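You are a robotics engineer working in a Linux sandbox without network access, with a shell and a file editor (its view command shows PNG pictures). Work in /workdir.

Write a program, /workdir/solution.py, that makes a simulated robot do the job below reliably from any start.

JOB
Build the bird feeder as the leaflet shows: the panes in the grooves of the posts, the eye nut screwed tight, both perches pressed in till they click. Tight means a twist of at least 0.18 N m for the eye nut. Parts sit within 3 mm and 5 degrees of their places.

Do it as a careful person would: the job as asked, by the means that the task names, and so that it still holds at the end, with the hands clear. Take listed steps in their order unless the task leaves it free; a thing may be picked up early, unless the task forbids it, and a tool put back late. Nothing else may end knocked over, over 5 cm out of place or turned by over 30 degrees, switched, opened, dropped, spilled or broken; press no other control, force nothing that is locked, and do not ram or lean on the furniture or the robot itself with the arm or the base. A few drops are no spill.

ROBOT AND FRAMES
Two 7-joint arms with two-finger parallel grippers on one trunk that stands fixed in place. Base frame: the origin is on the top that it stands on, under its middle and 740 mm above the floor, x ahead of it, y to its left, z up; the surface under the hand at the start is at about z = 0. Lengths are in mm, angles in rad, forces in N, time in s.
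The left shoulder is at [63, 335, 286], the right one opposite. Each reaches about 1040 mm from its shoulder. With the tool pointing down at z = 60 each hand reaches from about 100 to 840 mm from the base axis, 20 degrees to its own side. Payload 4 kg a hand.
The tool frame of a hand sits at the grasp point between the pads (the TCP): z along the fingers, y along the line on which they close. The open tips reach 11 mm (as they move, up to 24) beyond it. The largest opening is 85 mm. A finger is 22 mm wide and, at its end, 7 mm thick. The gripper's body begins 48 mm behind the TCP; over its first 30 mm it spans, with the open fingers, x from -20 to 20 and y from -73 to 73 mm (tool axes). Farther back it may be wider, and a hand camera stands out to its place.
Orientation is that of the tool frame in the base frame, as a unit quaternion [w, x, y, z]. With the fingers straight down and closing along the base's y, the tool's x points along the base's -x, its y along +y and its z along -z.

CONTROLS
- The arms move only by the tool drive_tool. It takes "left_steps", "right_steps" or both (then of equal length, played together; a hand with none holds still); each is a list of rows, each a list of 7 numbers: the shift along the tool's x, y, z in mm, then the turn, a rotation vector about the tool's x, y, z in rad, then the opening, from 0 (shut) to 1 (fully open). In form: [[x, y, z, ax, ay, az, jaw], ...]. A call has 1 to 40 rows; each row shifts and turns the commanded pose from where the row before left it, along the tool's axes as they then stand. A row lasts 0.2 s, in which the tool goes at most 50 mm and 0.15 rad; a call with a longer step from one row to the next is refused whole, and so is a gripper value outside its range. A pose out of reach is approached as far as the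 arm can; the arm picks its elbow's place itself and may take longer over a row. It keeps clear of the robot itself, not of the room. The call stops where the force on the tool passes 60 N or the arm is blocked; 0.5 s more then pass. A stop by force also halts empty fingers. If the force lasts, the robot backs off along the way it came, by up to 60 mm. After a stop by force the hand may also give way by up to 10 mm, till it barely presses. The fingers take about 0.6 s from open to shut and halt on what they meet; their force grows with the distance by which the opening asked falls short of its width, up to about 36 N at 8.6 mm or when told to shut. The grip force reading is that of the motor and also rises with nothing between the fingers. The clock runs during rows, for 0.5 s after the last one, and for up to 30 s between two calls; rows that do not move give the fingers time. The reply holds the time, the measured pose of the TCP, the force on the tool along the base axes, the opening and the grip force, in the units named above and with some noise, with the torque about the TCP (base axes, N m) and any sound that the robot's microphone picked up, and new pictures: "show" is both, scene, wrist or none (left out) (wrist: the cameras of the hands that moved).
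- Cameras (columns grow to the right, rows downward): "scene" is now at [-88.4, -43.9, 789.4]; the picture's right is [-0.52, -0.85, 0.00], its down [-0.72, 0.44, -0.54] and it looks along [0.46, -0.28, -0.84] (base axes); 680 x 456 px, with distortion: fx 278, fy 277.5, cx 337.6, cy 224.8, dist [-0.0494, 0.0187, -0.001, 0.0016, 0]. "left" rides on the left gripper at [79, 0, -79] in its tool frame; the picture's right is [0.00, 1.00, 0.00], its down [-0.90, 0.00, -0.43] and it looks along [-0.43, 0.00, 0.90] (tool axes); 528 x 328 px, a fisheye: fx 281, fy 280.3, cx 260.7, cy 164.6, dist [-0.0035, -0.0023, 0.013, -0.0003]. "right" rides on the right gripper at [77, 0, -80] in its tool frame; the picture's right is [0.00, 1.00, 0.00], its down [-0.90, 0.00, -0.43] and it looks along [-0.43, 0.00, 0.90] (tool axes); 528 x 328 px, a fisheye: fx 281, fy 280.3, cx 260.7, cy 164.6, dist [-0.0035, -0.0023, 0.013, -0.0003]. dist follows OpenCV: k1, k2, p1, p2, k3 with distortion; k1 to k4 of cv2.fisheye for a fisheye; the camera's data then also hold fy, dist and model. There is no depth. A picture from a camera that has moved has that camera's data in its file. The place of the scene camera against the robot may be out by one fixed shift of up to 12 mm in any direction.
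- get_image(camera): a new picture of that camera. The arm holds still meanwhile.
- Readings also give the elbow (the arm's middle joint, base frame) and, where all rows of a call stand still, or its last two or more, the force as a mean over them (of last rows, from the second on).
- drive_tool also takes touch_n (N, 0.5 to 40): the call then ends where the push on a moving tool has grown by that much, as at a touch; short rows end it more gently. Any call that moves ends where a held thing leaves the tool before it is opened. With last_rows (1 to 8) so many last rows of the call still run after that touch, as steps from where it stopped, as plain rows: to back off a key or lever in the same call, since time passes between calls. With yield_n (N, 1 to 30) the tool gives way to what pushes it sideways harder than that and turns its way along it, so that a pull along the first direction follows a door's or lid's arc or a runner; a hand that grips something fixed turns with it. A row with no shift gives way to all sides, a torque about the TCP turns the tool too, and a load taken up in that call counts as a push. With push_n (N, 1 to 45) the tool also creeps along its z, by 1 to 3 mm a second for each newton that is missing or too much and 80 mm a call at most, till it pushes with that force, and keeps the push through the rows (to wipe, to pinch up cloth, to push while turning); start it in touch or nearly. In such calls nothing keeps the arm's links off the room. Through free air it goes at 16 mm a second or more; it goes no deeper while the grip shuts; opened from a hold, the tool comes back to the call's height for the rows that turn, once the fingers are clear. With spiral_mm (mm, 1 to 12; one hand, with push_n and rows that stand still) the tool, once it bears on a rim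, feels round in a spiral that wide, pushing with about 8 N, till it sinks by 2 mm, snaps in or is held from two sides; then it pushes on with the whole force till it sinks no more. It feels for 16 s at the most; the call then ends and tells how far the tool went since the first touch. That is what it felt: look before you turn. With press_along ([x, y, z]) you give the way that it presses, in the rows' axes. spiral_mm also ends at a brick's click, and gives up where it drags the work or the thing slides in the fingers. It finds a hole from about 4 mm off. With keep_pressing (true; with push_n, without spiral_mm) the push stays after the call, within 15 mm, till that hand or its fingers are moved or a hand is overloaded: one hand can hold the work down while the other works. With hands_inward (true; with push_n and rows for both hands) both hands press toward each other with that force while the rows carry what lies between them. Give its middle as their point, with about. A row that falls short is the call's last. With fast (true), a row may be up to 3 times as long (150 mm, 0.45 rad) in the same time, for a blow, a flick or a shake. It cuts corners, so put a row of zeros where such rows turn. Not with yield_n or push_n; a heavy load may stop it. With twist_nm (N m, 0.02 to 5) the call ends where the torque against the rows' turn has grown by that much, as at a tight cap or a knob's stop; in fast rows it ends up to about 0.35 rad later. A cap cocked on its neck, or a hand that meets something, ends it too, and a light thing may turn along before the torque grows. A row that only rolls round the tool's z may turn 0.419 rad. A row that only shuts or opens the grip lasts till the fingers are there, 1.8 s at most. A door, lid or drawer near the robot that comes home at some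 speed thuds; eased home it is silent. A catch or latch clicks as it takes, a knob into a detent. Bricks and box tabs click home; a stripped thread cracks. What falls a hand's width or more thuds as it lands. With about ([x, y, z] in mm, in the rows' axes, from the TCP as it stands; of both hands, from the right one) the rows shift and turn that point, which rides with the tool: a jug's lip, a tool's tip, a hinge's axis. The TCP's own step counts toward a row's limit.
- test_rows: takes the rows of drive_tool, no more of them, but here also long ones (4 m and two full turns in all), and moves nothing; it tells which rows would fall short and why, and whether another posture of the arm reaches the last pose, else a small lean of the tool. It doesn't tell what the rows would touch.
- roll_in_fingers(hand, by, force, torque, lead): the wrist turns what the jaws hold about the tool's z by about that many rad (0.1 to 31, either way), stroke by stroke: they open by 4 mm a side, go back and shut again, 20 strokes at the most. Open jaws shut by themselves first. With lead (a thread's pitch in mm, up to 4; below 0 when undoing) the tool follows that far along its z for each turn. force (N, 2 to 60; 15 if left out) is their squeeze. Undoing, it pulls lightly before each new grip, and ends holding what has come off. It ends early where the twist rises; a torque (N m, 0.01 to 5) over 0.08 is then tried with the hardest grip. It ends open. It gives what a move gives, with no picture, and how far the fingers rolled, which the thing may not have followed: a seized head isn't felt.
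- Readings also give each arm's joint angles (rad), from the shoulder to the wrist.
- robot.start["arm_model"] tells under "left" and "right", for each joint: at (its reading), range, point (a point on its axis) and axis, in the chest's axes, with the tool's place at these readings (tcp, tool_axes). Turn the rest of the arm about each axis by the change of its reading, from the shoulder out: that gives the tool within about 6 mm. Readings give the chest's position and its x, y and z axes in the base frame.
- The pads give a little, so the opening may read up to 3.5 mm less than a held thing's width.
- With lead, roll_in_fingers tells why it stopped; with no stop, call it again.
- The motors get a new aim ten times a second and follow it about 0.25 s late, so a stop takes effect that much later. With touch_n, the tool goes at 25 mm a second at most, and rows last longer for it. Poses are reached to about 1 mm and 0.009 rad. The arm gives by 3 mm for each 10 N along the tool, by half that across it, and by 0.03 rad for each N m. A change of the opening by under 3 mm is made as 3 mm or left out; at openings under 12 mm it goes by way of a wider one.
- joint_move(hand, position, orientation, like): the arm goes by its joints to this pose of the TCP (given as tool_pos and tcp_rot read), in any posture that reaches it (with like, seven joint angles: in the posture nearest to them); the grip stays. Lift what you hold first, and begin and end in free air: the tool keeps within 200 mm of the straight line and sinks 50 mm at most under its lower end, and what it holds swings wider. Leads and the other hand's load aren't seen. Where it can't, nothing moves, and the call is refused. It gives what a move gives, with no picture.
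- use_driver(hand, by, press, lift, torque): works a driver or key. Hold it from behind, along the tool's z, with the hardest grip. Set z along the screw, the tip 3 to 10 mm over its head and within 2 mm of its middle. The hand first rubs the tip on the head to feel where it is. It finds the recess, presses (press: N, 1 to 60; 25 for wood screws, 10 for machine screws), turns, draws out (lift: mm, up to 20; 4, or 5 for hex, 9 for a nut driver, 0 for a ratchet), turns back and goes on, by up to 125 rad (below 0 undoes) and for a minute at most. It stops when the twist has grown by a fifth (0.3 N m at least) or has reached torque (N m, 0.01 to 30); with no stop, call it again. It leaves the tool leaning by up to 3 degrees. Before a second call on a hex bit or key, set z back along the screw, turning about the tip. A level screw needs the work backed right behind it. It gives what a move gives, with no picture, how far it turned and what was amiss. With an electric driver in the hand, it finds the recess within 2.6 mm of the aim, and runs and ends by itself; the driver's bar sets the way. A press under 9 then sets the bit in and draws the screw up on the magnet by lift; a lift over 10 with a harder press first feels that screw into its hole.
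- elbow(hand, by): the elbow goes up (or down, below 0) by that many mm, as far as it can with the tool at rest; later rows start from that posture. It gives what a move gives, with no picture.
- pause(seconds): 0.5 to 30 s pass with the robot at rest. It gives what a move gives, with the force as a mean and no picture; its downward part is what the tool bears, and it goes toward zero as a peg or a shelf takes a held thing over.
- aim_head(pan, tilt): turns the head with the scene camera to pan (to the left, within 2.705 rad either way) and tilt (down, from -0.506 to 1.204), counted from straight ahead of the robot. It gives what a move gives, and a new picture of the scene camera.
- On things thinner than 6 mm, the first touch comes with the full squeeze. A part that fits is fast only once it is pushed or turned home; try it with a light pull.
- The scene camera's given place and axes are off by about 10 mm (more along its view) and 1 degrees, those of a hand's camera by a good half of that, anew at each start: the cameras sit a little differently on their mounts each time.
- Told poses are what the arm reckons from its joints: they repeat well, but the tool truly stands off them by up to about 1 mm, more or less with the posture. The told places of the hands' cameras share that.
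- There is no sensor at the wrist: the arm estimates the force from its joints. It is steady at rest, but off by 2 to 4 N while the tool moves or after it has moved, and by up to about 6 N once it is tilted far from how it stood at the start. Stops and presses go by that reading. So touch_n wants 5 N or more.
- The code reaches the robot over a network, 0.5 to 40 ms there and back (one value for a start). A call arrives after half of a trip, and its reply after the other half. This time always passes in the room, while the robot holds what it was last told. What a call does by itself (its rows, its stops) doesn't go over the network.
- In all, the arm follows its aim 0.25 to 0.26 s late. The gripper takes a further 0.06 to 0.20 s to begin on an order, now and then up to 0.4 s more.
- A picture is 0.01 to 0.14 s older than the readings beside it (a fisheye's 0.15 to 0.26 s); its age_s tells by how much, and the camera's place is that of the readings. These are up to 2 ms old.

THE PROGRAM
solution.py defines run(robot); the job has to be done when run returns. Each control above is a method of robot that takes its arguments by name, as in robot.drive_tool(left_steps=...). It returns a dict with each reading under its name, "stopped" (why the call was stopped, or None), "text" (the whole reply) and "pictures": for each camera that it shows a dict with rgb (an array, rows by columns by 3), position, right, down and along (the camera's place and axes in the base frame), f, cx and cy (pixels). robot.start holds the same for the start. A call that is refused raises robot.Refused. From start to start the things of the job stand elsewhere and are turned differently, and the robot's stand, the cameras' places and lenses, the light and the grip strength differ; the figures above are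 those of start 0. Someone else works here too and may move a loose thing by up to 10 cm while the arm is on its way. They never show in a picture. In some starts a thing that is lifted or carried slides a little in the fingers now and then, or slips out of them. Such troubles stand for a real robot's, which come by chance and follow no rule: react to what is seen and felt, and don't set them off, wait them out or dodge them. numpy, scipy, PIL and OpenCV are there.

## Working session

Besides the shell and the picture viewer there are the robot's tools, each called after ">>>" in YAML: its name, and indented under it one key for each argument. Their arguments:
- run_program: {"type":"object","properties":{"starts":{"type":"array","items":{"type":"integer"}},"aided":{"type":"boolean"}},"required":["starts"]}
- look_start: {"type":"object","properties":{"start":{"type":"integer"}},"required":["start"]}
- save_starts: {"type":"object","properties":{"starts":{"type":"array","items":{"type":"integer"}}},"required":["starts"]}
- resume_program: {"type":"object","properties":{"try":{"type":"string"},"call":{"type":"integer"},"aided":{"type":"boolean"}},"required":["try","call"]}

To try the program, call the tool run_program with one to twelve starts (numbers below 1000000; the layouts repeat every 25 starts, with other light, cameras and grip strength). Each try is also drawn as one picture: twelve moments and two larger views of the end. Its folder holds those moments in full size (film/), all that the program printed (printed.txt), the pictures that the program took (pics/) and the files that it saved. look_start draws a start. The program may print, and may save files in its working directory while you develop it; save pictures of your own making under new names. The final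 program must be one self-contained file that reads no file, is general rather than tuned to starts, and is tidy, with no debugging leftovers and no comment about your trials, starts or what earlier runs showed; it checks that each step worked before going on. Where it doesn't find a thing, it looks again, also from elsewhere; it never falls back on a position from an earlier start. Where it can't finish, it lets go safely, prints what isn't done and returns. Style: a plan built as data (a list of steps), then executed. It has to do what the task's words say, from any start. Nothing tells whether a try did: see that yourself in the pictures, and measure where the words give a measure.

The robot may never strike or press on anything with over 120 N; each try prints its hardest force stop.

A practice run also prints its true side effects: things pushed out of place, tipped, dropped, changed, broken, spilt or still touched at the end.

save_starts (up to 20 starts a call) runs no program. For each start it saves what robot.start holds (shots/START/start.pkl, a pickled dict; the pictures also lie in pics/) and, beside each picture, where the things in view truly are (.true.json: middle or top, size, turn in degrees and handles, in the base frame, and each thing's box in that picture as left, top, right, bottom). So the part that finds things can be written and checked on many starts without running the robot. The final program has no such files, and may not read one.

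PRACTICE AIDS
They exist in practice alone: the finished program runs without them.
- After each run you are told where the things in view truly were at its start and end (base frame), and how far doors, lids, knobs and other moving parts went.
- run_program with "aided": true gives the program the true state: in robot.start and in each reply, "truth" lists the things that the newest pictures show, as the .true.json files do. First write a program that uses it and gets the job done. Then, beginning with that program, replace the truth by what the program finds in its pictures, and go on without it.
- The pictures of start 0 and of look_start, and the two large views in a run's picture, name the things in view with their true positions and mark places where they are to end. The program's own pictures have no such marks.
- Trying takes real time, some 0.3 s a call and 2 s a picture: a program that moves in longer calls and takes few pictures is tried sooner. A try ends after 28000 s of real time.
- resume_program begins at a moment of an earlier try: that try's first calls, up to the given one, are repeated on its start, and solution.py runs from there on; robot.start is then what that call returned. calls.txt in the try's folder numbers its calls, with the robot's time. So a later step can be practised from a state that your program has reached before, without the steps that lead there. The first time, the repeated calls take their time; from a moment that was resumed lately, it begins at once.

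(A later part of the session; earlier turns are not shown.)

```bash
cd /workdir; cat src/40_arm.py src/50_bench.py
```

```text
# ---------------------------------------------------------------- the arms

class Trouble(Exception):
    """A step did not go as planned."""
    weight = 1


class Blocked(Trouble):
    """A hand met something on its way."""
    weight = 4


class Dropped(Trouble):
    """What the hand held has left it."""


FULL_GAP, UPPER_ARM, FOREARM, WRIST_TO_TCP = 85.0, 421.0, 314.0, 309.5
USUAL_POSTURE = [0.0, 0.6, 0.0, 1.2, 0.0, 1.4, 0.0]
GIVE = np.array([0.15, 0.15, 0.3])      # mm for each N along the tool's axes
CAMERA = shift(78, 0, -80) @ turn("y", -25.5) @ turn("z", 90)


def upright(place, yaw):
    """The tool pointing down; at yaw 0 its camera is on the robot's side."""
    return shift(*place) @ turn("z", yaw) @ DOWN


def looking(target, distance, yaw, pitch):
    """The tool's pose for a view of a point, along a heading and so far off the plumb line."""
    camera = turn("z", yaw) @ turn("y", 25.5 - pitch) @ DOWN @ CAMERA
    camera[:3, 3] = target - distance * camera[:3, 2]
    return camera @ inv(CAMERA)


class Arm:
    """Rows count from the pose last asked for, which the arm only comes near: the aim keeps track of it."""

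    def __init__(self, robot, side, sounds):
        self.robot, self.side, self.sounds = robot, side, sounds
        self.shoulder = np.array([60.0, 330.0 if side == "left" else -330.0, 286.0])
        self.parked = upright((440, 480, 330) if side == "left" else (400, -600, 330), 180)
        self.mount, self.first_pictures, self.cast = np.zeros(6), [], None
        self.read(robot.start)
        self.aim, self.landings = self.pose, 1
        self.opening = min(self.gap, FULL_GAP)

    def read(self, reply):
        w, x, y, z = reply[f"{self.side}_tcp_rot"]
        self.pose = shift(*reply[f"{self.side}_tool_pos"])
        self.pose[:3, :3] = Rotation.from_quat([x, y, z, w]).as_matrix()
        self.gap = reply[f"{self.side}_finger_gap"]
        self.force = np.array(reply[f"{self.side}_wrist_force"])
        self.moment = np.array(reply[f"{self.side}_moment"])
        self.sounds += [line for line in reply["text"].splitlines() if line.startswith("heard")]
        self.reply = reply
        return reply

    def links(self, tool):
        """The upper arm and the forearm for a pose, with the elbow as high as it goes."""
        span = tool[:3, 3] - WRIST_TO_TCP * tool[:3, 2] - self.shoulder
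        length, way = np.linalg.norm(span), unit(span)
        ahead = (length ** 2 + UPPER_ARM ** 2 - FOREARM ** 2) / (2 * length)
        upper = way * ahead + unit(UP - way * way[2]) * np.sqrt(max(UPPER_ARM ** 2 - ahead ** 2, 0))
        return upper, span - upper

    def strain(self, tool):
        """How near a pose is to the limits of the arm: 1 is at a limit. The right upper arm has to clear the leaflet."""
        along, (upper, forearm) = tool[:3, 2], self.links(tool)
        length, slope = np.linalg.norm(upper + forearm), heading(upper[::2])
        bend, roll = angle_between(forearm, along), angle_between(np.cross(along, forearm), tool[:3, 1])
        return max((length - 500) / 228, (450 - length) / 170, (bend - 75) / 38, (45 - bend) / 33, roll / 168,
                   (48 - slope) / 25 * (self.side == "right"))

    def posture(self, tool):
        """Place, lean and yaw, with the yaw counted so that the wrist never turns through its stop."""
        along = tool[:3, 2]
        lean = unit(np.cross(along, UP)) * np.radians(angle_between(-UP, along))
        bearing = heading(tool[:3, 3] - WRIST_TO_TCP * along - self.shoulder)
        yaw = heading(-(twist(np.r_[0, 0, 0, -lean]) @ tool)[:3, 0])
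        return np.r_[tool[:3, 3], lean, bearing + (yaw - bearing) % 360]

    def between(self, a, b, step=40.0, swing=8.0):
        """The poses from a to b, in steps of so many mm and degrees at the most."""
        a, b = self.posture(a), self.posture(b)
        change = b - a
        turned = np.degrees(np.linalg.norm(change[3:6])) + abs(change[6])
        count = int(max(np.linalg.norm(change[:3]) / step, turned / swing)) + 1
        return [twist(p[:6]) @ turn("z", p[6]) @ DOWN for p in a + np.outer(np.arange(1, count + 1) / count, change)]

    def play(self, rows, **options):
        """Plays rows of steps with the present opening; returns why they stopped, if they did."""
        for first in range(0, len(rows), 40):
            batch = [[*map(float, row), float(self.opening / FULL_GAP)] for row in rows[first:first + 40]]
            try:
                stopped = self.read(self.robot.drive_tool(**{f"{self.side}_steps": batch}, **options))["stopped"]
            except self.robot.Refused as refusal:
                raise Trouble(f"a move was refused ({refusal})") from refusal
            for row in batch:
                self.aim = self.aim @ twist(row)
            if stopped or "push_n" in options or self.error(self.aim) > 4:
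                push = options.get("push_n", 0) * (not stopped) * np.array(options.get("press_along", UP))
                self.aim, self.landings = self.pose @ shift(*push * GIVE), int(not push.any())
            elif np.any(rows):
                self.landings += 1
                self.aim = blend(self.aim, self.pose, max(1 / self.landings, 0.2))
            if stopped and "left the tool" in stopped:
                raise Dropped("the part slipped out of the fingers")
            if stopped:
                return stopped
        return None

    def follow(self, poses, **options):
        return self.play([untwist(inv(a) @ b) for a, b in zip([self.aim] + poses, poses)], **options)

    def move(self, *goals, step=45.0, **options):
        """Goes through the goals in straight lines, coming to rest at each."""
        poses = [self.aim]
        for goal in goals:
            poses += self.between(poses[-1], goal, step) + [goal]
        return self.follow(poses[1:], **options)

    def settle(self, goal):
        """If the hand is a little off the goal of its last move, it is given time, and then sent on by what is missing."""
        for waited in (False, True):
            if 1.5 < self.error(goal) < 15:
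                self.aim, self.landings = (self.pose, 1) if waited else (self.aim, self.landings)
                note("settle", waited, (self.pose - goal)[:3, 3])
                if stopped := self.move(goal, touch_n=6):
                    return stopped
        return None

    def press(self, force, way=0 * UP, **options):
        """Creeps down till the hand pushes with this force, and keeps that up on a way across."""
        rows, axes = int(np.linalg.norm(way) / 3) + 3, self.pose[:3, :3]
        return self.play([np.r_[way @ axes / rows, 0, 0, 0]] * rows, push_n=force, press_along=(-UP @ axes).tolist(), **options)

    def lift(self, height):
        """Goes straight up. After a press, the first part of the way only takes the load off the arm."""
        goal = self.pose[2, 3] + height
        for _ in range(8):
            if goal - self.pose[2, 3] > 2.5:
                self.move(raised(self.aim, goal - self.pose[2, 3]), step=4.0)
                self.aim, self.landings = self.pose, 1

    def lift_elbow(self):
        sag = self.shoulder[2] + self.links(self.pose)[0][2] - self.reply[f"{self.side}_elbow"][2]
        if sag > 8:
            self.read(self.robot.elbow(hand=self.side, by=float(sag)))
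            note("elbow", sag, self.shoulder[2] + self.links(self.pose)[0][2] - self.reply[f"{self.side}_elbow"][2], self.pose, self.aim)
            self.aim, self.landings = self.pose, 0

    def unwind(self):
        """In free air, takes the arm by its joints to its usual posture: where it is or, failing that, where it parks."""
        for goal in (self.pose, raised(self.parked, 40)):
            x, y, z, w = Rotation.from_matrix(goal[:3, :3]).as_quat().tolist()
            try:
                self.read(self.robot.joint_move(hand=self.side, position=goal[:3, 3].tolist(), orientation=[w, x, y, z], like=USUAL_POSTURE))
            except self.robot.Refused as refusal:
                note("refused", str(refusal))
                continue
            note("unwound", self.pose, self.reply[f"{self.side}_joint angles"])
            self.aim, self.landings = self.pose, 0
            return

    def error(self, goal):
        return np.linalg.norm(goal[:3, 3] - self.pose[:3, 3])

    def grip(self, opening):
        self.opening = opening
        self.play(np.zeros((1, 6)))

    def picture(self):
        self.play(np.zeros((1, 6)), show="wrist")
        picture = self.reply["pictures"][self.side]
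        if len(self.first_pictures) < 3:
            self.first_pictures.append(picture)
            self.cast = table_tone(self.first_pictures)
        return View(picture, self.pose, self.gap, self.mount, self.cast)


# ---------------------------------------------------------------- what stands where, and ways between it

LEFT, MIDDLE, RIGHT = (535.0, 60.0, 0.0), (525.0, -220.0, 0.0), (525.0, -500.0, 0.0)
LAY_BYS = {"left": (550.0, 315.0, 0.0), "right": (570.0, -738.0, 0.0)}
HUBS = [upright((500, y, z), yaw) for z in (300, 380) for y in (-220, -450, 0) for yaw in (180, 90, 270)]
CLEAR_HEIGHT, SWING_HEIGHT, GOOD_ROOM, HOVER = 240.0, 310.0, 6.0, 15.0
STROKE_END = 90.0               # the hand's yaw after each half turn of the nut
EYE_LEVEL = 239.5               # the hand's height for turning it
TIGHT = 0.18


@dataclass(eq=False)
class Part:
    kind: Kind
    pose: np.ndarray
    lost: bool = True           # then its pose only tells where to look first
    seat: np.ndarray = None     # its pose in the floor's frame, once it is built in
    home: np.ndarray = None     # where it was found first
    fast: bool = False          # clicked in
    misses: tuple = ()          # poses in which the fingers did not get hold of it

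    @property
    def middle(self):
        return apply(self.pose, (self.kind.shape.low + self.kind.shape.high) / 2)


@dataclass(eq=False)
class Target:
    """Where a part is to go: a pose in the frame of the floor or of a board or, with no base, on the table."""
    base: Part
    place: np.ndarray
    entry: float                # how far above that the part begins to engage
    short: float = 0.0          # how far above it the fingers have to let go
    toll: float = 0.0           # how much less it is liked than others

    @property
    def pose(self):
        return self.base.pose @ self.place if self.base else self.place


def backed_off(tool, by=45.0):
    return tool @ shift(z=-by)


class Bench:
    def __init__(self, robot):
        self.sounds = []                # since a part was last taken up
        self.left, self.right = Arm(robot, "left", self.sounds), Arm(robot, "right", self.sounds)
        self.arm = self.right           # the one that works
        self.vain = 0                   # searches that found nothing, in a row
        kit = [(FLOORS, 1, MIDDLE), (RACKS, 1, RIGHT), (POSTS, 4, RIGHT), (PANES, 4, RIGHT), (ROOFS, 1, LEFT),
               (CONES, 1, LEFT), (NUTS, 1, LEFT), (BOARDS, 1, LEFT), (PERCHES, 2, LEFT)]
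        self.parts = [Part(kind, shift(*spot)) for kind, count, spot in kit for _ in range(count)]
        self.floor, self.rack, self.board = (self.loose(kind)[0] for kind in (FLOORS, RACKS, BOARDS))
        self.load = self.grip = self.in_hand = self.target = self.unchecked = None

    def loose(self, kind):
        return [part for part in self.parts if part.kind is kind and part.seat is None]

    def built(self, kind=None):
        return [part for part in self.parts if kind in (None, part.kind) and part.seat is not None]

    def put(self, part, pose):
        """Notes where a part is; what is built in goes with the floor."""
        part.pose, part.lost = pose, False
        if part.seat is not None:
            part.seat = inv(self.floor.pose) @ pose
        for each in self.built():
            each.pose = self.floor.pose @ each.seat

    def things(self, *without):
        """The shapes and poses of all that is known, but for some parts."""
        if self.load is not None:
            self.load.pose = self.arm.pose @ self.in_hand
        return [(part.kind.shape, part.pose) for part in self.parts
                if not part.lost and part not in without] + [(FURNITURE, np.eye(4))]

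    @property
    def snapped(self):
        return any("snap" in sound for sound in self.sounds)

    def other(self, arm):
        return self.left if arm is self.right else self.right

    def laden(self, arm):
        return arm is self.arm and self.load is not None

    def fixtures(self, *without):
        """As things, with the floor where it was last while it is lost."""
        return self.things(*without) + [(FLOOR, self.floor.pose)] * self.floor.lost

    def obstacles(self, arm):
        other = self.other(arm)
        return self.fixtures(self.load if arm is self.arm else None) + [(hand(other.gap), other.pose)]

    def room(self, tool, gap, obstacles, within, laden=False):
        """The least distance from the hand, and from its load if asked, to the table and the obstacles."""
        for shape, pose in [(hand(gap), tool)] + ([(self.load.kind.shape, tool @ self.in_hand)] if laden else []):
            within = min(within, (shape.skin @ pose[2, :3]).min() + pose[2, 3])
            back = inv(pose)
            for other, where in obstacles:
                if within > -1:
                    within = shape.gap(other, back @ where, within)
        return within

    def fits(self, tool):
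        """Whether the working hand has ample room at a pose, within the reach of its arm."""
        arm, fixtures = self.arm, self.fixtures(self.load)
        return arm.strain(tool) < 0.94 and self.room(tool, max(arm.gap, arm.opening), fixtures, 13.0, self.laden(arm)) > 12

    def route(self, arm, goal, margin):
        """A clear way to a pose: up, across and down; if need be with a step aside at its ends, or through a hub."""
        obstacles, laden = self.obstacles(arm), self.laden(arm)
        limit = max(1.0, arm.strain(arm.aim)) if arm is self.arm else 1.4      # the way to the lookout needs a straight wrist
        lowest = (CLEAR_HEIGHT + self.hang() * laden) * self.floor.lost

        def room(pose):
            return self.room(pose, arm.gap if laden else max(arm.gap, arm.opening), obstacles, margin, laden)

        def clear(a, b, least):
            poses = arm.between(a, b, 15.0, 6.0)
            poses = poses[2::4] + poses[::4] + poses[1::2]
            return all(arm.strain(pose) <= limit for pose in poses) and all(room(pose) >= least for pose in poses)

        def exits(end, asides):
            """Ways from a pose to the open air: the length of each, and its corners."""
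            least = min(room(end) - 2, margin / 2)
            outward = turn("z", heading((end - self.floor.pose)[:3, 3]))
            for aside in [0 * UP] + [-45 * end[:3, 2], -90 * end[:3, 2], *apply(outward, circle(70, 0, 10))] * asides:
                corners = [end] + [shift(*aside) @ end] * bool(aside.any())
                for by in range(0, 330, 30):
                    pose = raised(corners[-1], by)
                    if not clear(raised(pose, -30) if by else end, pose, least):
                        break
                    if pose[2, 3] >= lowest and room(pose) >= 0.8 * margin:
                        yield by + 2 * np.linalg.norm(aside), corners + [pose] * (by > 0)

        for asides in (False, True):
            ends = list(exits(arm.aim, asides)), list(exits(goal, asides))
            for (_, out), (_, back) in sorted(itertools.product(*ends), key=lambda pair: pair[0][0] + pair[1][0])[:300]:
                if clear(out[-1], back[-1], 0.75 * margin):
                    return out[1:] + back[::-1]
        for hub in HUBS:
            out, back = (next((way for _, way in ways if clear(way[-1], hub, 0.75 * margin)), None) for ways in ends)
            if out and back:
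                return out[1:] + [hub] + back[::-1]
        return None

    def drive(self, arm, route):
        if route is None:
            raise Trouble(f"no clear way for the {arm.side} hand")
        if min(heading(arm.links(pose)[0][::2]) for pose in route) < 36 and arm is self.right:
            arm.lift_elbow()
        if arm.move(*route, step=30.0 if self.laden(arm) else 45.0):
            self.floor.lost = True
            raise Blocked(f"the {arm.side} hand met something on its way")
        arm.settle(route[-1])
        if arm.error(route[-1]) > 5:
            if arm is self.arm:
                self.rise(SWING_HEIGHT)
            if arm.pose[2, 3] > SWING_HEIGHT - 10 + self.hang() * self.laden(arm):
                arm.unwind()
            raise Trouble(f"the {arm.side} hand did not get where it was sent")

    def travel(self, goal):
        """Takes the working hand to a pose. The other one gets out of the way, unless it watches and is not in it."""
        route = self.watching and goal[1, 3] < self.floor.pose[1, 3] + 120 and self.route(self.arm, goal, 14.0)
        if not route:
            self.park()
        self.drive(self.arm, route or self.route(self.arm, goal, 14.0) or self.route(self.arm, goal, 6.0))

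    def hang(self):
        """How far the load hangs under the fingertips."""
        if self.load is None:
            return 0.0
        return max(self.arm.pose[2, 3] - 24 - apply(self.arm.pose @ self.in_hand, self.load.kind.shape.skin)[:, 2].min(), 0)

    def rise(self, height=CLEAR_HEIGHT):
        """Goes straight up till the hand and its load clear the top of the rod, as far as that is free."""
        arm, obstacles = self.arm, self.obstacles(self.arm)
        if arm.gap < arm.opening - 3:
            arm.grip(arm.opening)
        least = min(self.room(arm.aim, arm.gap, obstacles, 8.0) - 2, 3.0)
        goal = arm.aim
        while goal[2, 3] < height + self.hang() and arm.strain(raised(goal, 10)) < 0.98 \
                and self.room(raised(goal, 10), arm.gap, obstacles, 8.0) >= least:
            goal = raised(goal, 10)
        if goal is not arm.aim:
            arm.move(goal, step=25.0)

    def park(self):
        idle = self.other(self.arm)
        if idle.error(idle.parked) > 20:
            self.drive(idle, self.route(idle, idle.parked, 14.0) or self.route(idle, idle.parked, 6.0))

    def use(self, arm):
        """Makes an arm the working one."""
        if arm is not self.arm:
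            self.park()
        self.arm = arm
        return arm

    @property
    def lookout(self):
        """Where the left hand's camera sees the feeder from the side."""
        return looking(self.floor.pose[:3, 3] + (0, 0, 120), 330, -52, 74)

    @property
    def watching(self):
        return self.arm is self.right and self.left.error(self.lookout) < 25

    def watch(self):
        """Sends the left hand to its lookout, if there is room for it."""
        if self.arm is self.right and not self.watching:
            if self.room(self.lookout, self.left.gap, self.obstacles(self.left), 25.0) == 25:
                route = self.route(self.left, self.lookout, 20.0)
                if route:
                    self.drive(self.left, route)
```

```bash
cd /workdir; cat src/60_handling.py
```

```text
# ---------------------------------------------------------------- taking a part and setting it in

NEARLY = np.array([0.45, 0.45, 0.45, 9.0])      # by so much the axes and the place of like poses differ
SHUT = Grip(UPRIGHT, 0, 0)


def suitability(bench, tool, grip, obstacles, rise, at_least):
    """The room that a grip has at a pose and on its way there, less a toll for an awkward posture."""
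    tool = backed_off(tool, 2.0 * grip.feel)
    strain = max(bench.arm.strain(pose) for pose in (tool, backed_off(tool), raised(tool, rise), raised(tool, rise + 100)))
    toll = 8 * max(strain - 0.6, 0) + 0.02 * angle_between(tool[:3, 2], -UP)
    way = [(tool, grip.opening), (tool, grip.width), (backed_off(tool, 20), grip.opening), (backed_off(tool), grip.opening)]
    room = GOOD_ROOM if strain < 0.95 else 0.0
    for pose, gap in way + [(raised(tool, share * rise), grip.width) for share in (0.3, 0.6, 1)]:
        if room > max(at_least + toll, 0.5):
            room = bench.room(pose, gap, obstacles, room)
    return room - toll if room > max(at_least + toll, 0.5) else -np.inf


def best_turn(bench, part, pose, grip, rise, at_least, turns=()):
    """Among the turns of a part that make no difference, the one that suits a grip best: its merit and pose."""
    obstacles, best = bench.fixtures(part), (at_least, None)
    for each in sorted((pose @ spin for spin in turns or part.kind.turns), key=lambda each: (each @ grip.pose)[2, 2]):
        tool = each @ grip.pose
        toll = 2.0 * sum(np.allclose(miss, tool, atol=NEARLY) for miss in part.misses)
        if tool[2, 2] < 0.1 and toll < 4:
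            merit = suitability(bench, tool, grip, obstacles, rise, best[0] + toll) - toll
            best = (merit, each) if merit > best[0] else best
    return best


def best_target(bench, part, grip, targets, at_least=-np.inf):
    """The target that suits a grip best, with its merit."""
    best = (at_least, None)
    for target in targets:
        is_seat = target.base is bench.floor
        for short in np.arange(0, part.kind.slides * is_seat + 1, 6):
            toll, rise = 0.05 * short + target.toll, target.entry + HOVER - short
            if GOOD_ROOM - toll > best[0] < 0.5 * GOOD_ROOM:
                merit, pose = best_turn(bench, part, raised(target.pose, short), grip, rise, best[0] + toll,
                                        part.kind.seat_turns * is_seat)
                if pose is not None:
                    place = target.place @ inv(raised(target.pose, short)) @ pose
                    best = (merit - toll, replace(target, place=place, short=short))
    return best


def unblocked(bench, part, targets):
    """The targets that no other loose part is in the way of."""
    others = [other for other in bench.parts if other.kind.grips and other.seat is None and other is not part and not other.lost]
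    return [target for target in targets
            if all(part.kind.shape.gap(other.kind.shape, inv(raised(target.pose, share * target.entry)) @ other.pose, 1.0) > 0.5
                   for other in others for share in (0, 0.5, 1))]


def seats(bench, part):
    return unblocked(bench, part, free_seats(bench, part.kind))


def homes(bench, part):
    """Places like the one that a part came from, where it can be stood to be taken afresh."""
    kind = part.kind
    if kind.slender:
        places = [place @ spin for place in holders(bench, kind, part) for spin in spins(4 if kind is POSTS else 1)]
        targets = [Target(bench.rack, place, RACK_TOP - place[2, 3]) for place in places]
    else:
        place = shift(-40, 0, BOARD_TOP) if kind is NUTS else inv(bench.board.pose) @ part.home     # the nut came on a peg
        targets = [Target(bench.board, place @ spin, 0.0) for spin in spins({NUTS: 8, ROOFS: 4}.get(kind, 1))]
    return unblocked(bench, part, targets)


def laid(kind, up, spot, bearing):
    """The pose of a part on a spot, with one of its directions up and its head along a bearing."""
    pose = swing(up, UP)
    pose = turn("z", bearing - heading(pose[:3, 0 if kind is PERCHES else 2])) @ pose
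    points = apply(pose, kind.shape.skin)
    return shift(*np.subtract(spot, (*points[:, :2].mean(0), points[:, 2].min()))) @ pose


def leads_on(bench, part, pose, goals):
    """Whether a hand could take a part from a pose to one of some goals."""
    trial, supposed = copy(bench), replace(part, pose=pose, misses=())
    trial.parts, trial.load = [supposed if each is part else each for each in bench.parts], None
    for targets, side in itertools.product(goals, part.kind.hands):
        trial.arm = getattr(bench, side)
        if choose_grip(trial, supposed, targets(trial, supposed), enough=0.0):
            return True
    return False


def lay_bys(bench, part, righted=True):
    """Poses on a free end of the table from which a part can be taken on. It is righted, at least so far that it
    topples into the way in which it lies best, or it is only turned about."""
    kind, spot, up, targets = part.kind, LAY_BYS[bench.arm.side], part.pose[2, :3], []
    rest = max(((lie @ spin)[2, :3] for lie in kind.lies[:1 if righted else None] for spin in spins(24 if kind is CONES else 4)),
               key=lambda way: way @ up)
    slants = sorted({min(share * (kind.topples if righted else 50), angle_between(rest, up)) for share in (0, 0.5, 1)})
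    stands = rest[2] > 0.9 and kind is not PERCHES
    for aside in (0, 40, -40, 80, -80, 130, -130, 180)[:8 if stands else 5]:
        bearing = heading(bench.arm.shoulder - spot) + aside
        pose = laid(kind, rest, spot, bearing)
        if stands or leads_on(bench, part, pose, (homes, seats) if righted else (homes, lay_bys)):
            targets += [Target(None, laid(kind, apply(swing(rest, up, slant), rest), spot, bearing), 0.0, toll=0.02 * slant)
                        for slant in slants]
    there = [target for target in targets if part is not bench.load and apart(kind, target.pose, part.pose) < 12]
    return unblocked(bench, part, sorted((target for target in targets if target not in there), key=lambda target: target.toll))


def turnabouts(bench, part):
    return lay_bys(bench, part, righted=False)


def grips_across(nut):
    """Grips on the two outermost points of the nut as it lies, from all round, where the pads cover both."""
    rims = [circle(NUT_RADIUS, z, 32) for z in (0, NUT_BASE)] + [apply(EYE, circle(EYE_ACROSS / 2, 0, 32))]
    points, ground = apply(nut.pose, np.vstack(rims)), apply(nut.pose, NUT.skin)[:, 2].min()
    for lean, yaw in itertools.product((0, 30, -30, 45, -45, 60, -60), range(0, 360, 10)):
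        way = turn("z", yaw)[:3, 1]
        low, high = sorted(points[np.argsort(points @ way)[[0, -1]]], key=lambda point: point[2])
        width = abs((high - low) @ way)
        tool = hold(low + way * ((high - low) @ way) / 2, yaw, lean) @ by_corner(width, min(low[2] - ground, 5), -lean)
        aside, _, ahead = apply(inv(tool), high)
        if abs(aside) < 10 and ahead < fingertip(width) - 1 and np.linalg.norm(high - low) < 1.08 * width:
            yield Grip(inv(nut.pose) @ tool, width, width + 9, feel=low[2] - ground < 5)


def choose_grip(bench, part, targets, enough=0.5 * GOOD_ROOM):
    """A grip that takes a part and sets it in one of the targets: the grip, the turn of the part that it is meant
    for, and the target."""
    kind, best = part.kind, (-np.inf, None)
    to_seat = any(target.base is bench.floor for target in targets)
    grips = kind.grips if to_seat else [*kind.grips, *kind.spare_grips, *(grips_across(part) if kind is NUTS else ())]
    for grip in grips * bool(targets):
        here, pose = best_turn(bench, part, part.pose, grip, 30.0, best[0] + 0.1)
        if pose is not None:
            there, target = best_target(bench, part, grip, targets, best[0] + 0.1)
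            best = (min(here, there), (grip, pose, target)) if target else best
        if best[0] > enough:
            break
    note("grip", enough, bench.arm.side, best[0], *(best[1] and (grips.index(best[1][0]), best[1][1] @ best[1][0].pose, best[1][2].pose @ best[1][0].pose, best[1][2].short) or ()))
    return best[1]


def look_closely(bench, part, above):
    """Mends the pose of a part from where the hand sets out to grip it or, if that view is flat or poor, from over it.

    A surprise is checked from all round. A pane in its slot goes by the rack.
    """
    arm, slot, planned = bench.arm, slot_of(bench, part), part.pose
    if slot is not None:
        bench.travel(above)
        sight(bench, bench.rack)
        part.pose = nearest_turn(PANES, bench.rack.pose @ slot, planned)
        return
    tools = []
    for aside in (0, 60, -60, 120, -120):
        over = (looking(part.middle, far, arm.posture(above)[6] + aside, pitch) for pitch in (20, 35) for far in (190, 240, 290))
        tools += itertools.islice(filter(bench.fits, over), len(tools) < 2)
    steep = unit(part.middle - (above @ CAMERA)[:3, 3])[2] < -0.55
    for tool in [above] + tools if steep else tools + [above]:
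        bench.travel(tool)
        views = [arm.picture()]
        if confirm(bench, part, views, ((3, 0.5, 1), [planned])):
            break
    else:
        part.lost = True
        raise Trouble(f"the {part.kind.name} is not where it was seen")
    if apart(part.kind, planned, part.pose) > 3.5:
        confirm(bench, part, views + views_round(bench, part.middle, 190), ((2, 1, 1), [planned, part.pose]))


def holds(arm, grip):
    return abs(arm.gap - grip.width) < min(2.5, grip.width / 2)


def let_go(bench):
    arm, part = bench.arm, bench.load
    bench.load, part.fast = None, part.kind is PERCHES and bench.snapped
    arm.grip(bench.grip.opening)
    arm.move(backed_off(arm.aim, 35), step=12.0)


def lift_from_feeder(bench):
    """Lifts the load a little. If the feeder comes along, both are set down again."""
    arm, part, floor, low, seen = bench.arm, bench.load, bench.floor, bench.arm.pose, []
    for height in (0, 14):
        arm.lift(height)
        kind, others = as_built(bench, floor)
        seen.append(fit(kind.shape, levelled(floor.pose), [arm.picture()], FLAT, others))
    (before, plain), (after, still) = seen
    note("lifted", plain, still, apart(FLOORS, before, after))
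    if plain > FAINT and (still < min(0.7 * plain, SURE) or apart(FLOORS, before, after) > 8):
        arm.move(low, step=2.0, touch_n=15)
        let_go(bench)
        part.lost, floor.lost, part.fast = True, True, part.kind is PERCHES
        raise Trouble("the feeder comes along with what is lifted")


def grasp(bench, part, grip, target):
    arm, tool = bench.arm, part.pose @ grip.pose
    if arm.error(backed_off(tool)) > 10:
        bench.travel(backed_off(tool))
    arm.opening = grip.opening
    bench.sounds.clear()
    stopped = arm.move(backed_off(tool, 35), backed_off(tool, 14), step=15.0)
    stopped = stopped or arm.move(backed_off(tool, -3.0 * grip.feel), step=1.5 if grip.feel else 4.0, touch_n=6)
    if stopped and grip.feel:
        arm.move(raised(arm.aim, 1.2))
    elif not stopped and not grip.feel:
        arm.settle(tool)
    if arm.error(tool) < 6:
        arm.grip(0)
    note("gripped", arm.gap, untwist(inv(tool) @ arm.pose)[:3])
    if not holds(arm, grip):
        arm.grip(grip.opening)
        arm.move(backed_off(arm.aim), step=10.0)
        part.lost = True
        raise Trouble(f"the fingers missed the {part.kind.name}")
    between_pads = untwist(inv(arm.pose) @ tool) * (1, 0, 1, 0, 1, 0)
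    bench.load, bench.grip, bench.in_hand, bench.target = part, grip, twist(between_pads) @ inv(grip.pose), target
    lifted = raised(arm.aim, 30)
    if at_feeder(bench, part):
        lift_from_feeder(bench)
    part.misses = ()
    arm.move(lifted, step=8.0)


def pick(bench, part, goals):
    """Takes a part up for one of its goals, after a close look at it; False if no grip fits."""
    arm, slot = bench.arm, slot_of(bench, part)
    if slot is not None:
        part.pose = bench.rack.pose @ slot
    for leeway in (5, 5, 8, np.inf):
        choice = choose_grip(bench, part, goals(bench, part))
        if choice is None:
            break
        grip, planned, target = choice
        part.pose, arm.opening = planned, max(grip.opening, min(arm.opening, 40))
        try:
            look_closely(bench, part, backed_off(planned @ grip.pose))
            if apart(part.kind, planned, part.pose) < leeway:
                grasp(bench, part, grip, target)
                return True
        except Trouble:
            part.misses += (part.pose @ grip.pose,)
            raise
    return False


def make_room(bench, part):
    """Eases the feeder away from a part that lies beside it, with the shut fingertips; False if there is no way."""
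    arm, floor = bench.arm, bench.floor
    x, y, _ = apply(inv(floor.pose), part.middle)
    side = floor.pose @ (turn("z", 90 * np.sign(y)) @ shift(RAIL_OUT) if abs(y) > RAIL_AT else turn("z", 180 * (x < 0)) @ shift(WALL_OUT))
    away, others = shift(*-28 * side[:3, 0]), bench.things(floor, *bench.built())
    if not 0 < apply(inv(side), part.middle)[0] < 35 + 30 * (part.kind is PANES) \
            or any(FLOOR.gap(shape, inv(away @ floor.pose) @ pose, 0.0) < 0 for shape, pose in others if pose is not part.pose):
        return False
    for along, lean, camera in itertools.product((0, 25, -25, 50, -50, 80, -80), (45, 60, 30), SIDES):
        tool = side @ hold((3, along, 24), 90 + 90 * camera, camera * lean) @ shift(11 * camera, 0, -fingertip(0))
        if min(suitability(bench, tool, SHUT, bench.things(), 0.0, 0.0), suitability(bench, away @ tool, SHUT, others, 0.0, 0.0)) > 0:
            note("shove", away, tool)
            arm.grip(0)
            bench.travel(backed_off(tool, 25))
            bench.put(floor, away @ floor.pose)
            floor.lost = part.lost = True
            arm.move(tool, away @ tool, step=3.0, touch_n=25)
            note("shoved", (arm.pose - tool)[:3, 3], arm.force)
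            arm.move(backed_off(arm.aim), step=10.0)
            return True
    return False


def ways_out(bench, part):
    """Level shifts that take a part past all else: first those to where it can be gripped, then any short ones."""
    def room(way):
        back = inv(shift(*way + 2 * UP) @ part.pose)
        return min(part.kind.shape.gap(other, back @ where, 1.0) for other, where in bench.fixtures(part))

    ways, least, others = circle(1, 0, 12) @ bench.floor.pose[:3, :3].T, room(0 * UP) - 0.7, []
    ways = sorted(ways, key=lambda way: way @ (bench.floor.middle - part.middle))
    targets = [target for goals in (homes, lay_bys, turnabouts) for target in goals(bench, part)]
    for length in range(10, 151, 10):
        ways = [way for way in ways if room(length * way) > least and part.middle[0] + (length + 70) * way[0] < TABLE_EDGE]
        for way in ways * (length == 20 or length % 30 == 0):
            if leads_on(bench, part, shift(*length * way) @ part.pose, [lambda *_: targets]):
                yield length * way
            elif length <= 30:
                others.append(length * way)
    yield from others


def bearings_on(part):
    """Poses in which the lowest edge of the shut fingertips bears on a part, the best first."""
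    points = apply(part.pose, part.kind.shape.skin)
    for spot, tilt in itertools.product(apply(part.pose, part.kind.handles), (25, 0, 45, 60)):
        top = points[np.linalg.norm((points - spot)[:, :2], axis=1) < 6, 2].max(initial=spot[2])
        for towards, yaw in itertools.product(range(0, 360 if tilt else 1, 30), range(0, 360, 90 if tilt else 30)):
            tool = turn("z", towards) @ turn("y", tilt) @ turn("z", yaw) @ DOWN
            yield shift(*spot[:2], top) @ tool @ shift(*np.sign(tool[2, :2].round(1)) * (11, 7), -fingertip(0))


def drag(bench, part):
    """Drags a part into the open, with the shut fingertips bearing on it; False if there is no way."""
    arm, obstacles = bench.arm, bench.fixtures(part)
    tools = [tool for tool in bearings_on(part) if suitability(bench, tool, SHUT, obstacles, 18.0, 0.0) > 0]
    for way in ways_out(bench, part) if tools else ():
        for tool in tools:
            if all(suitability(bench, shift(*share * way) @ tool, SHUT, obstacles, 18.0, 0.0) > 0 for share in (1, 0.6, 0.3)):
                note("drag", way, tool)
                arm.grip(0)
                bench.travel(raised(tool, 18))
                part.lost, force = True, float(np.clip(8 + arm.force[2], 4, 14))
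                arm.move(raised(tool, -4), step=1.5, touch_n=6)
                arm.press(force)
                note("bears", force, (arm.pose - tool)[:3, 3], arm.force)
                arm.press(force, way)
                note("dragged", (arm.pose - tool)[:3, 3], arm.force)
                arm.lift(20)
                return True
    return False


def take(bench, kind):
    """Takes up a loose part for its seat or, if no grip allows that, for a place from which it can be taken afresh.

    A stray part comes first if it lies at the feeder, and last if it lies among the others. If no grip gets at it,
    it is dragged out for the next try.
    """
    parts = [part for part in bench.loose(kind) if not part.fast]
    parts.sort(key=lambda part: np.linalg.norm(part.middle - bench.floor.middle))
    strays = [part for part in parts if all(apart(kind, home.pose, part.pose) > 8 for home in homes(bench, part))]
    for part in sorted(parts, key=lambda part: part in strays and not at_feeder(bench, part)):
        for goals, side in itertools.product([seats] + [homes, lay_bys, turnabouts] * (part in strays), kind.hands):
            bench.use(getattr(bench, side))
            if pick(bench, part, goals):
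                return
    for part, free, arm in itertools.product(strays, (make_room, drag), (bench.right, bench.left)):
        bench.use(arm)
        if free(bench, part):
            break
    for part in parts:
        part.lost, part.misses = True, ()
    raise Trouble(f"no grip fits the {kind.name}")


def retarget(bench, *goals):
    """Gives the load the first of some goals that suits the way in which it is held now."""
    grip = replace(bench.grip, pose=inv(bench.in_hand), feel=False)
    targets = (best_target(bench, bench.load, grip, each(bench, bench.load))[1] for each in goals)
    bench.target = next(filter(None, targets), bench.target)


def gauge_load(bench, views):
    """Finds how the load sits in the fingers: nearly as it did, or slid and swung between the pads."""
    arm, part, shape = bench.arm, bench.load, bench.load.kind.shape
    others, pads = bench.things(part) + [(hand(arm.gap), arm.pose)], arm.pose @ shift(z=15)
    found = [fit(shape, part.pose, views, (0.8, 0.6, 0.8, 0.4, 0.7, 0.4), others, pads)]
    for sunk, swung in itertools.product((0, 9, 18), (0, 11, -11, 22, -22)):
        start = raised(pads, -sunk) @ turn("y", swung) @ inv(pads) @ part.pose
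        found.append(fit(shape, start, views, (6, 0.6, 6, 0.4, 6, 0.4), others, pads))
    merits = [support(shape, pose, views, others) - 0.2 * apart(part.kind, pose, part.pose) - (number > 0)
              for number, (pose, _) in enumerate(found)]
    pose, share = found[np.argmax(merits)]
    note("held", part, pose, share, views, merits[0], max(merits[1:]), np.argmax(merits))
    if share >= FAINT:
        slid, bench.in_hand = apart(part.kind, pose, part.pose) > 4, inv(arm.pose) @ pose
        if slid:
            retarget(bench, lambda *_: [bench.target], seats, homes, lay_bys, turnabouts)
    return share >= FAINT


def mouth_of(bench):
    """Where the load should be as it begins to engage: a pane goes by the tops of its two posts."""
    target = bench.target
    pose = raised(target.pose, target.entry)
    if bench.load.kind is PANES and target.base is bench.floor:
        posts = sorted(bench.built(POSTS), key=lambda post: np.linalg.norm((post.seat - target.place)[:2, 3]))[:2]
        tops = sorted(apply(inv(target.place) @ post.seat, (0, 0, POST_LENGTH)).tolist() for post in posts)
        pose = pose @ shift(*np.mean(tops, axis=0)[:2]) @ turn("z", heading(np.subtract(tops[1], tops[0])))
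    return pose


def sight_in(bench):
    """Brings the load just above its target, going by pictures of both. A slender one comes in higher, as it may hang low."""
    arm, part = bench.arm, bench.load
    skin, height = part.kind.shape.skin, HOVER + 10 * part.kind.slender
    for _ in range(5):
        if not holds(arm, bench.grip):
            raise Dropped(f"the {part.kind.name} is no longer between the pads")
        base = bench.target.base
        bench.travel(raised(mouth_of(bench), height) @ inv(bench.in_hand))
        if part.kind.slender and base is bench.floor:
            bench.watch()
        views = sight(bench, base) if base else [arm.picture()]
        if part.kind is PANES and base is bench.floor:
            gauge_posts(bench, views)
        if gauge_load(bench, views):
            if np.abs(apply(raised(mouth_of(bench), height), skin) - apply(arm.pose @ bench.in_hand, skin)).max() < 3:
                return True
        elif not bench.target.entry:
            return True
    return False


def screw(arm, degrees, force, **options):
    """Turns the hand clockwise, bearing down so that the floor does not turn along."""
    rows, rest = int(degrees / 11.5) + 1, [np.zeros(6)] * 2
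    return arm.play(rest + [(0, 0, 0, 0, 0, np.radians(degrees) / rows)] * rows + rest, push_n=force, **options)


def lower(bench, aside):
    """Lowers the load into its target by touch; if it does not get there, lifts it out again and says so."""
    arm, kind, target = bench.arm, bench.load.kind, bench.target
    goal, mouth = (pose @ inv(bench.in_hand) for pose in (target.pose, mouth_of(bench) @ shift(*aside)))

    def height():
        return arm.pose[2, 3] - goal[2, 3]

    arm.move(raised(mouth, 4), step=10.0)
    stopped = arm.move(raised(mouth, -min(7, target.entry - target.short) if target.short else -7), step=1.5, touch_n=6)
    note("entered", bool(stopped), height(), arm.force, aside, untwist(inv(mouth_of(bench)) @ arm.pose @ bench.in_hand)[:3])
    if not target.entry:
        return True
    if kind is NUTS:
        if stopped and abs(height() - target.entry + 1) < 2.5:
            screw(arm, max(arm.posture(arm.pose)[6] - STROKE_END, 30), 8, twist_nm=0.4)
            target.place = inv(bench.floor.pose) @ arm.pose @ bench.in_hand
            return True
    elif stopped and height() > target.entry - 5 and not any(kind.gropes):
        arm.press(8, spiral_mm=3)
        note("spiral", height(), arm.pose[:3, 3] - goal[:3, 3])
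        goal = shift(*(arm.pose - goal)[:2, 3]) @ goal
    if height() < target.entry - 3 and kind is not NUTS:
        if height() > target.short + 12:
            arm.move(raised(goal, target.short + 8 * (not target.short)), step=5.0, touch_n=8)
        if not target.short:
            arm.move(raised(goal, -8), step=1.5, touch_n=6)
        if not target.short and height() > 1.2:
            arm.press(14)
        note("lowered", height(), arm.force)
        if -6 < height() < target.short + {ROOFS: 3, CONES: 120}.get(kind, 8) or kind is PERCHES and bench.snapped:
            return True
        if target.base is bench.floor:
            lift_from_feeder(bench)
    arm.move(shift(*(arm.aim - mouth)[:2, 3]) @ raised(mouth, HOVER), step=12.0)
    return False


def place(bench):
    """Sets the load in its target. If that fails again and again, it is to be set down and taken afresh."""
    part = bench.load
    for way in ((0, 0), (1, 1), (-1, -1), (-1, 1), (1, -1))[:5 if any(part.kind.gropes) else 3]:
        if sight_in(bench) and lower(bench, np.multiply(way, part.kind.gropes)):
            part.pose, part.lost = bench.target.pose, bench.target.base is None
            if bench.target.base is bench.floor:
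                part.seat, bench.unchecked = bench.target.place, part
            return let_go(bench)
    retarget(bench, homes, lay_bys)
    raise Trouble(f"the {part.kind.name} does not go in")


def put_back(bench):
    retarget(bench, homes, lay_bys, turnabouts)
    place(bench)


def is_seated(bench, part):
    """Whether a part is as near to a seat as it has to be, with some to spare while it can still be mended."""
    offs = [untwist(inv(nearest_turn(part.kind, bench.floor.pose @ seat, part.pose)) @ part.pose) for seat in part.kind.seats]
    return any(np.all(np.abs(off) < spread(part.kind.play) * (1.7 if part.fast else 1)) for off in offs)


def inspect(bench):
    """Checks that the part set in last is in its seat; if not, it counts as lost."""
    part = bench.unchecked
    bench.use(bench.right)
    views = sight_from_above(bench, part.middle if part.kind is PERCHES else bench.floor.middle)
    slacks = (0.7, 1.5) if part.kind.slender else (0.4, 2.0) if part.kind is NUTS else (2.0,)
    trials = [((across, 1.5, 0.5), [part.pose]) for across in slacks]
    seen = confirm(bench, part, views, *trials, enough=FAINT)
    note("inspected", seen, untwist(inv(nearest_turn(part.kind, nearest_seat(part), part.seat)) @ part.seat) * (1, 1, 1, 57, 57, 57))
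    bench.unchecked = None
    if not seen or not is_seated(bench, part):
        part.seat, part.lost = None, True
        raise Trouble(f"the {part.kind.name} does not seem to sit as it should")
    if part.kind is PANES:
        bench.put(part, bench.floor.pose @ nearest_seat(part))
    if part.kind.slender:
        gauge_posts(bench, views)
```

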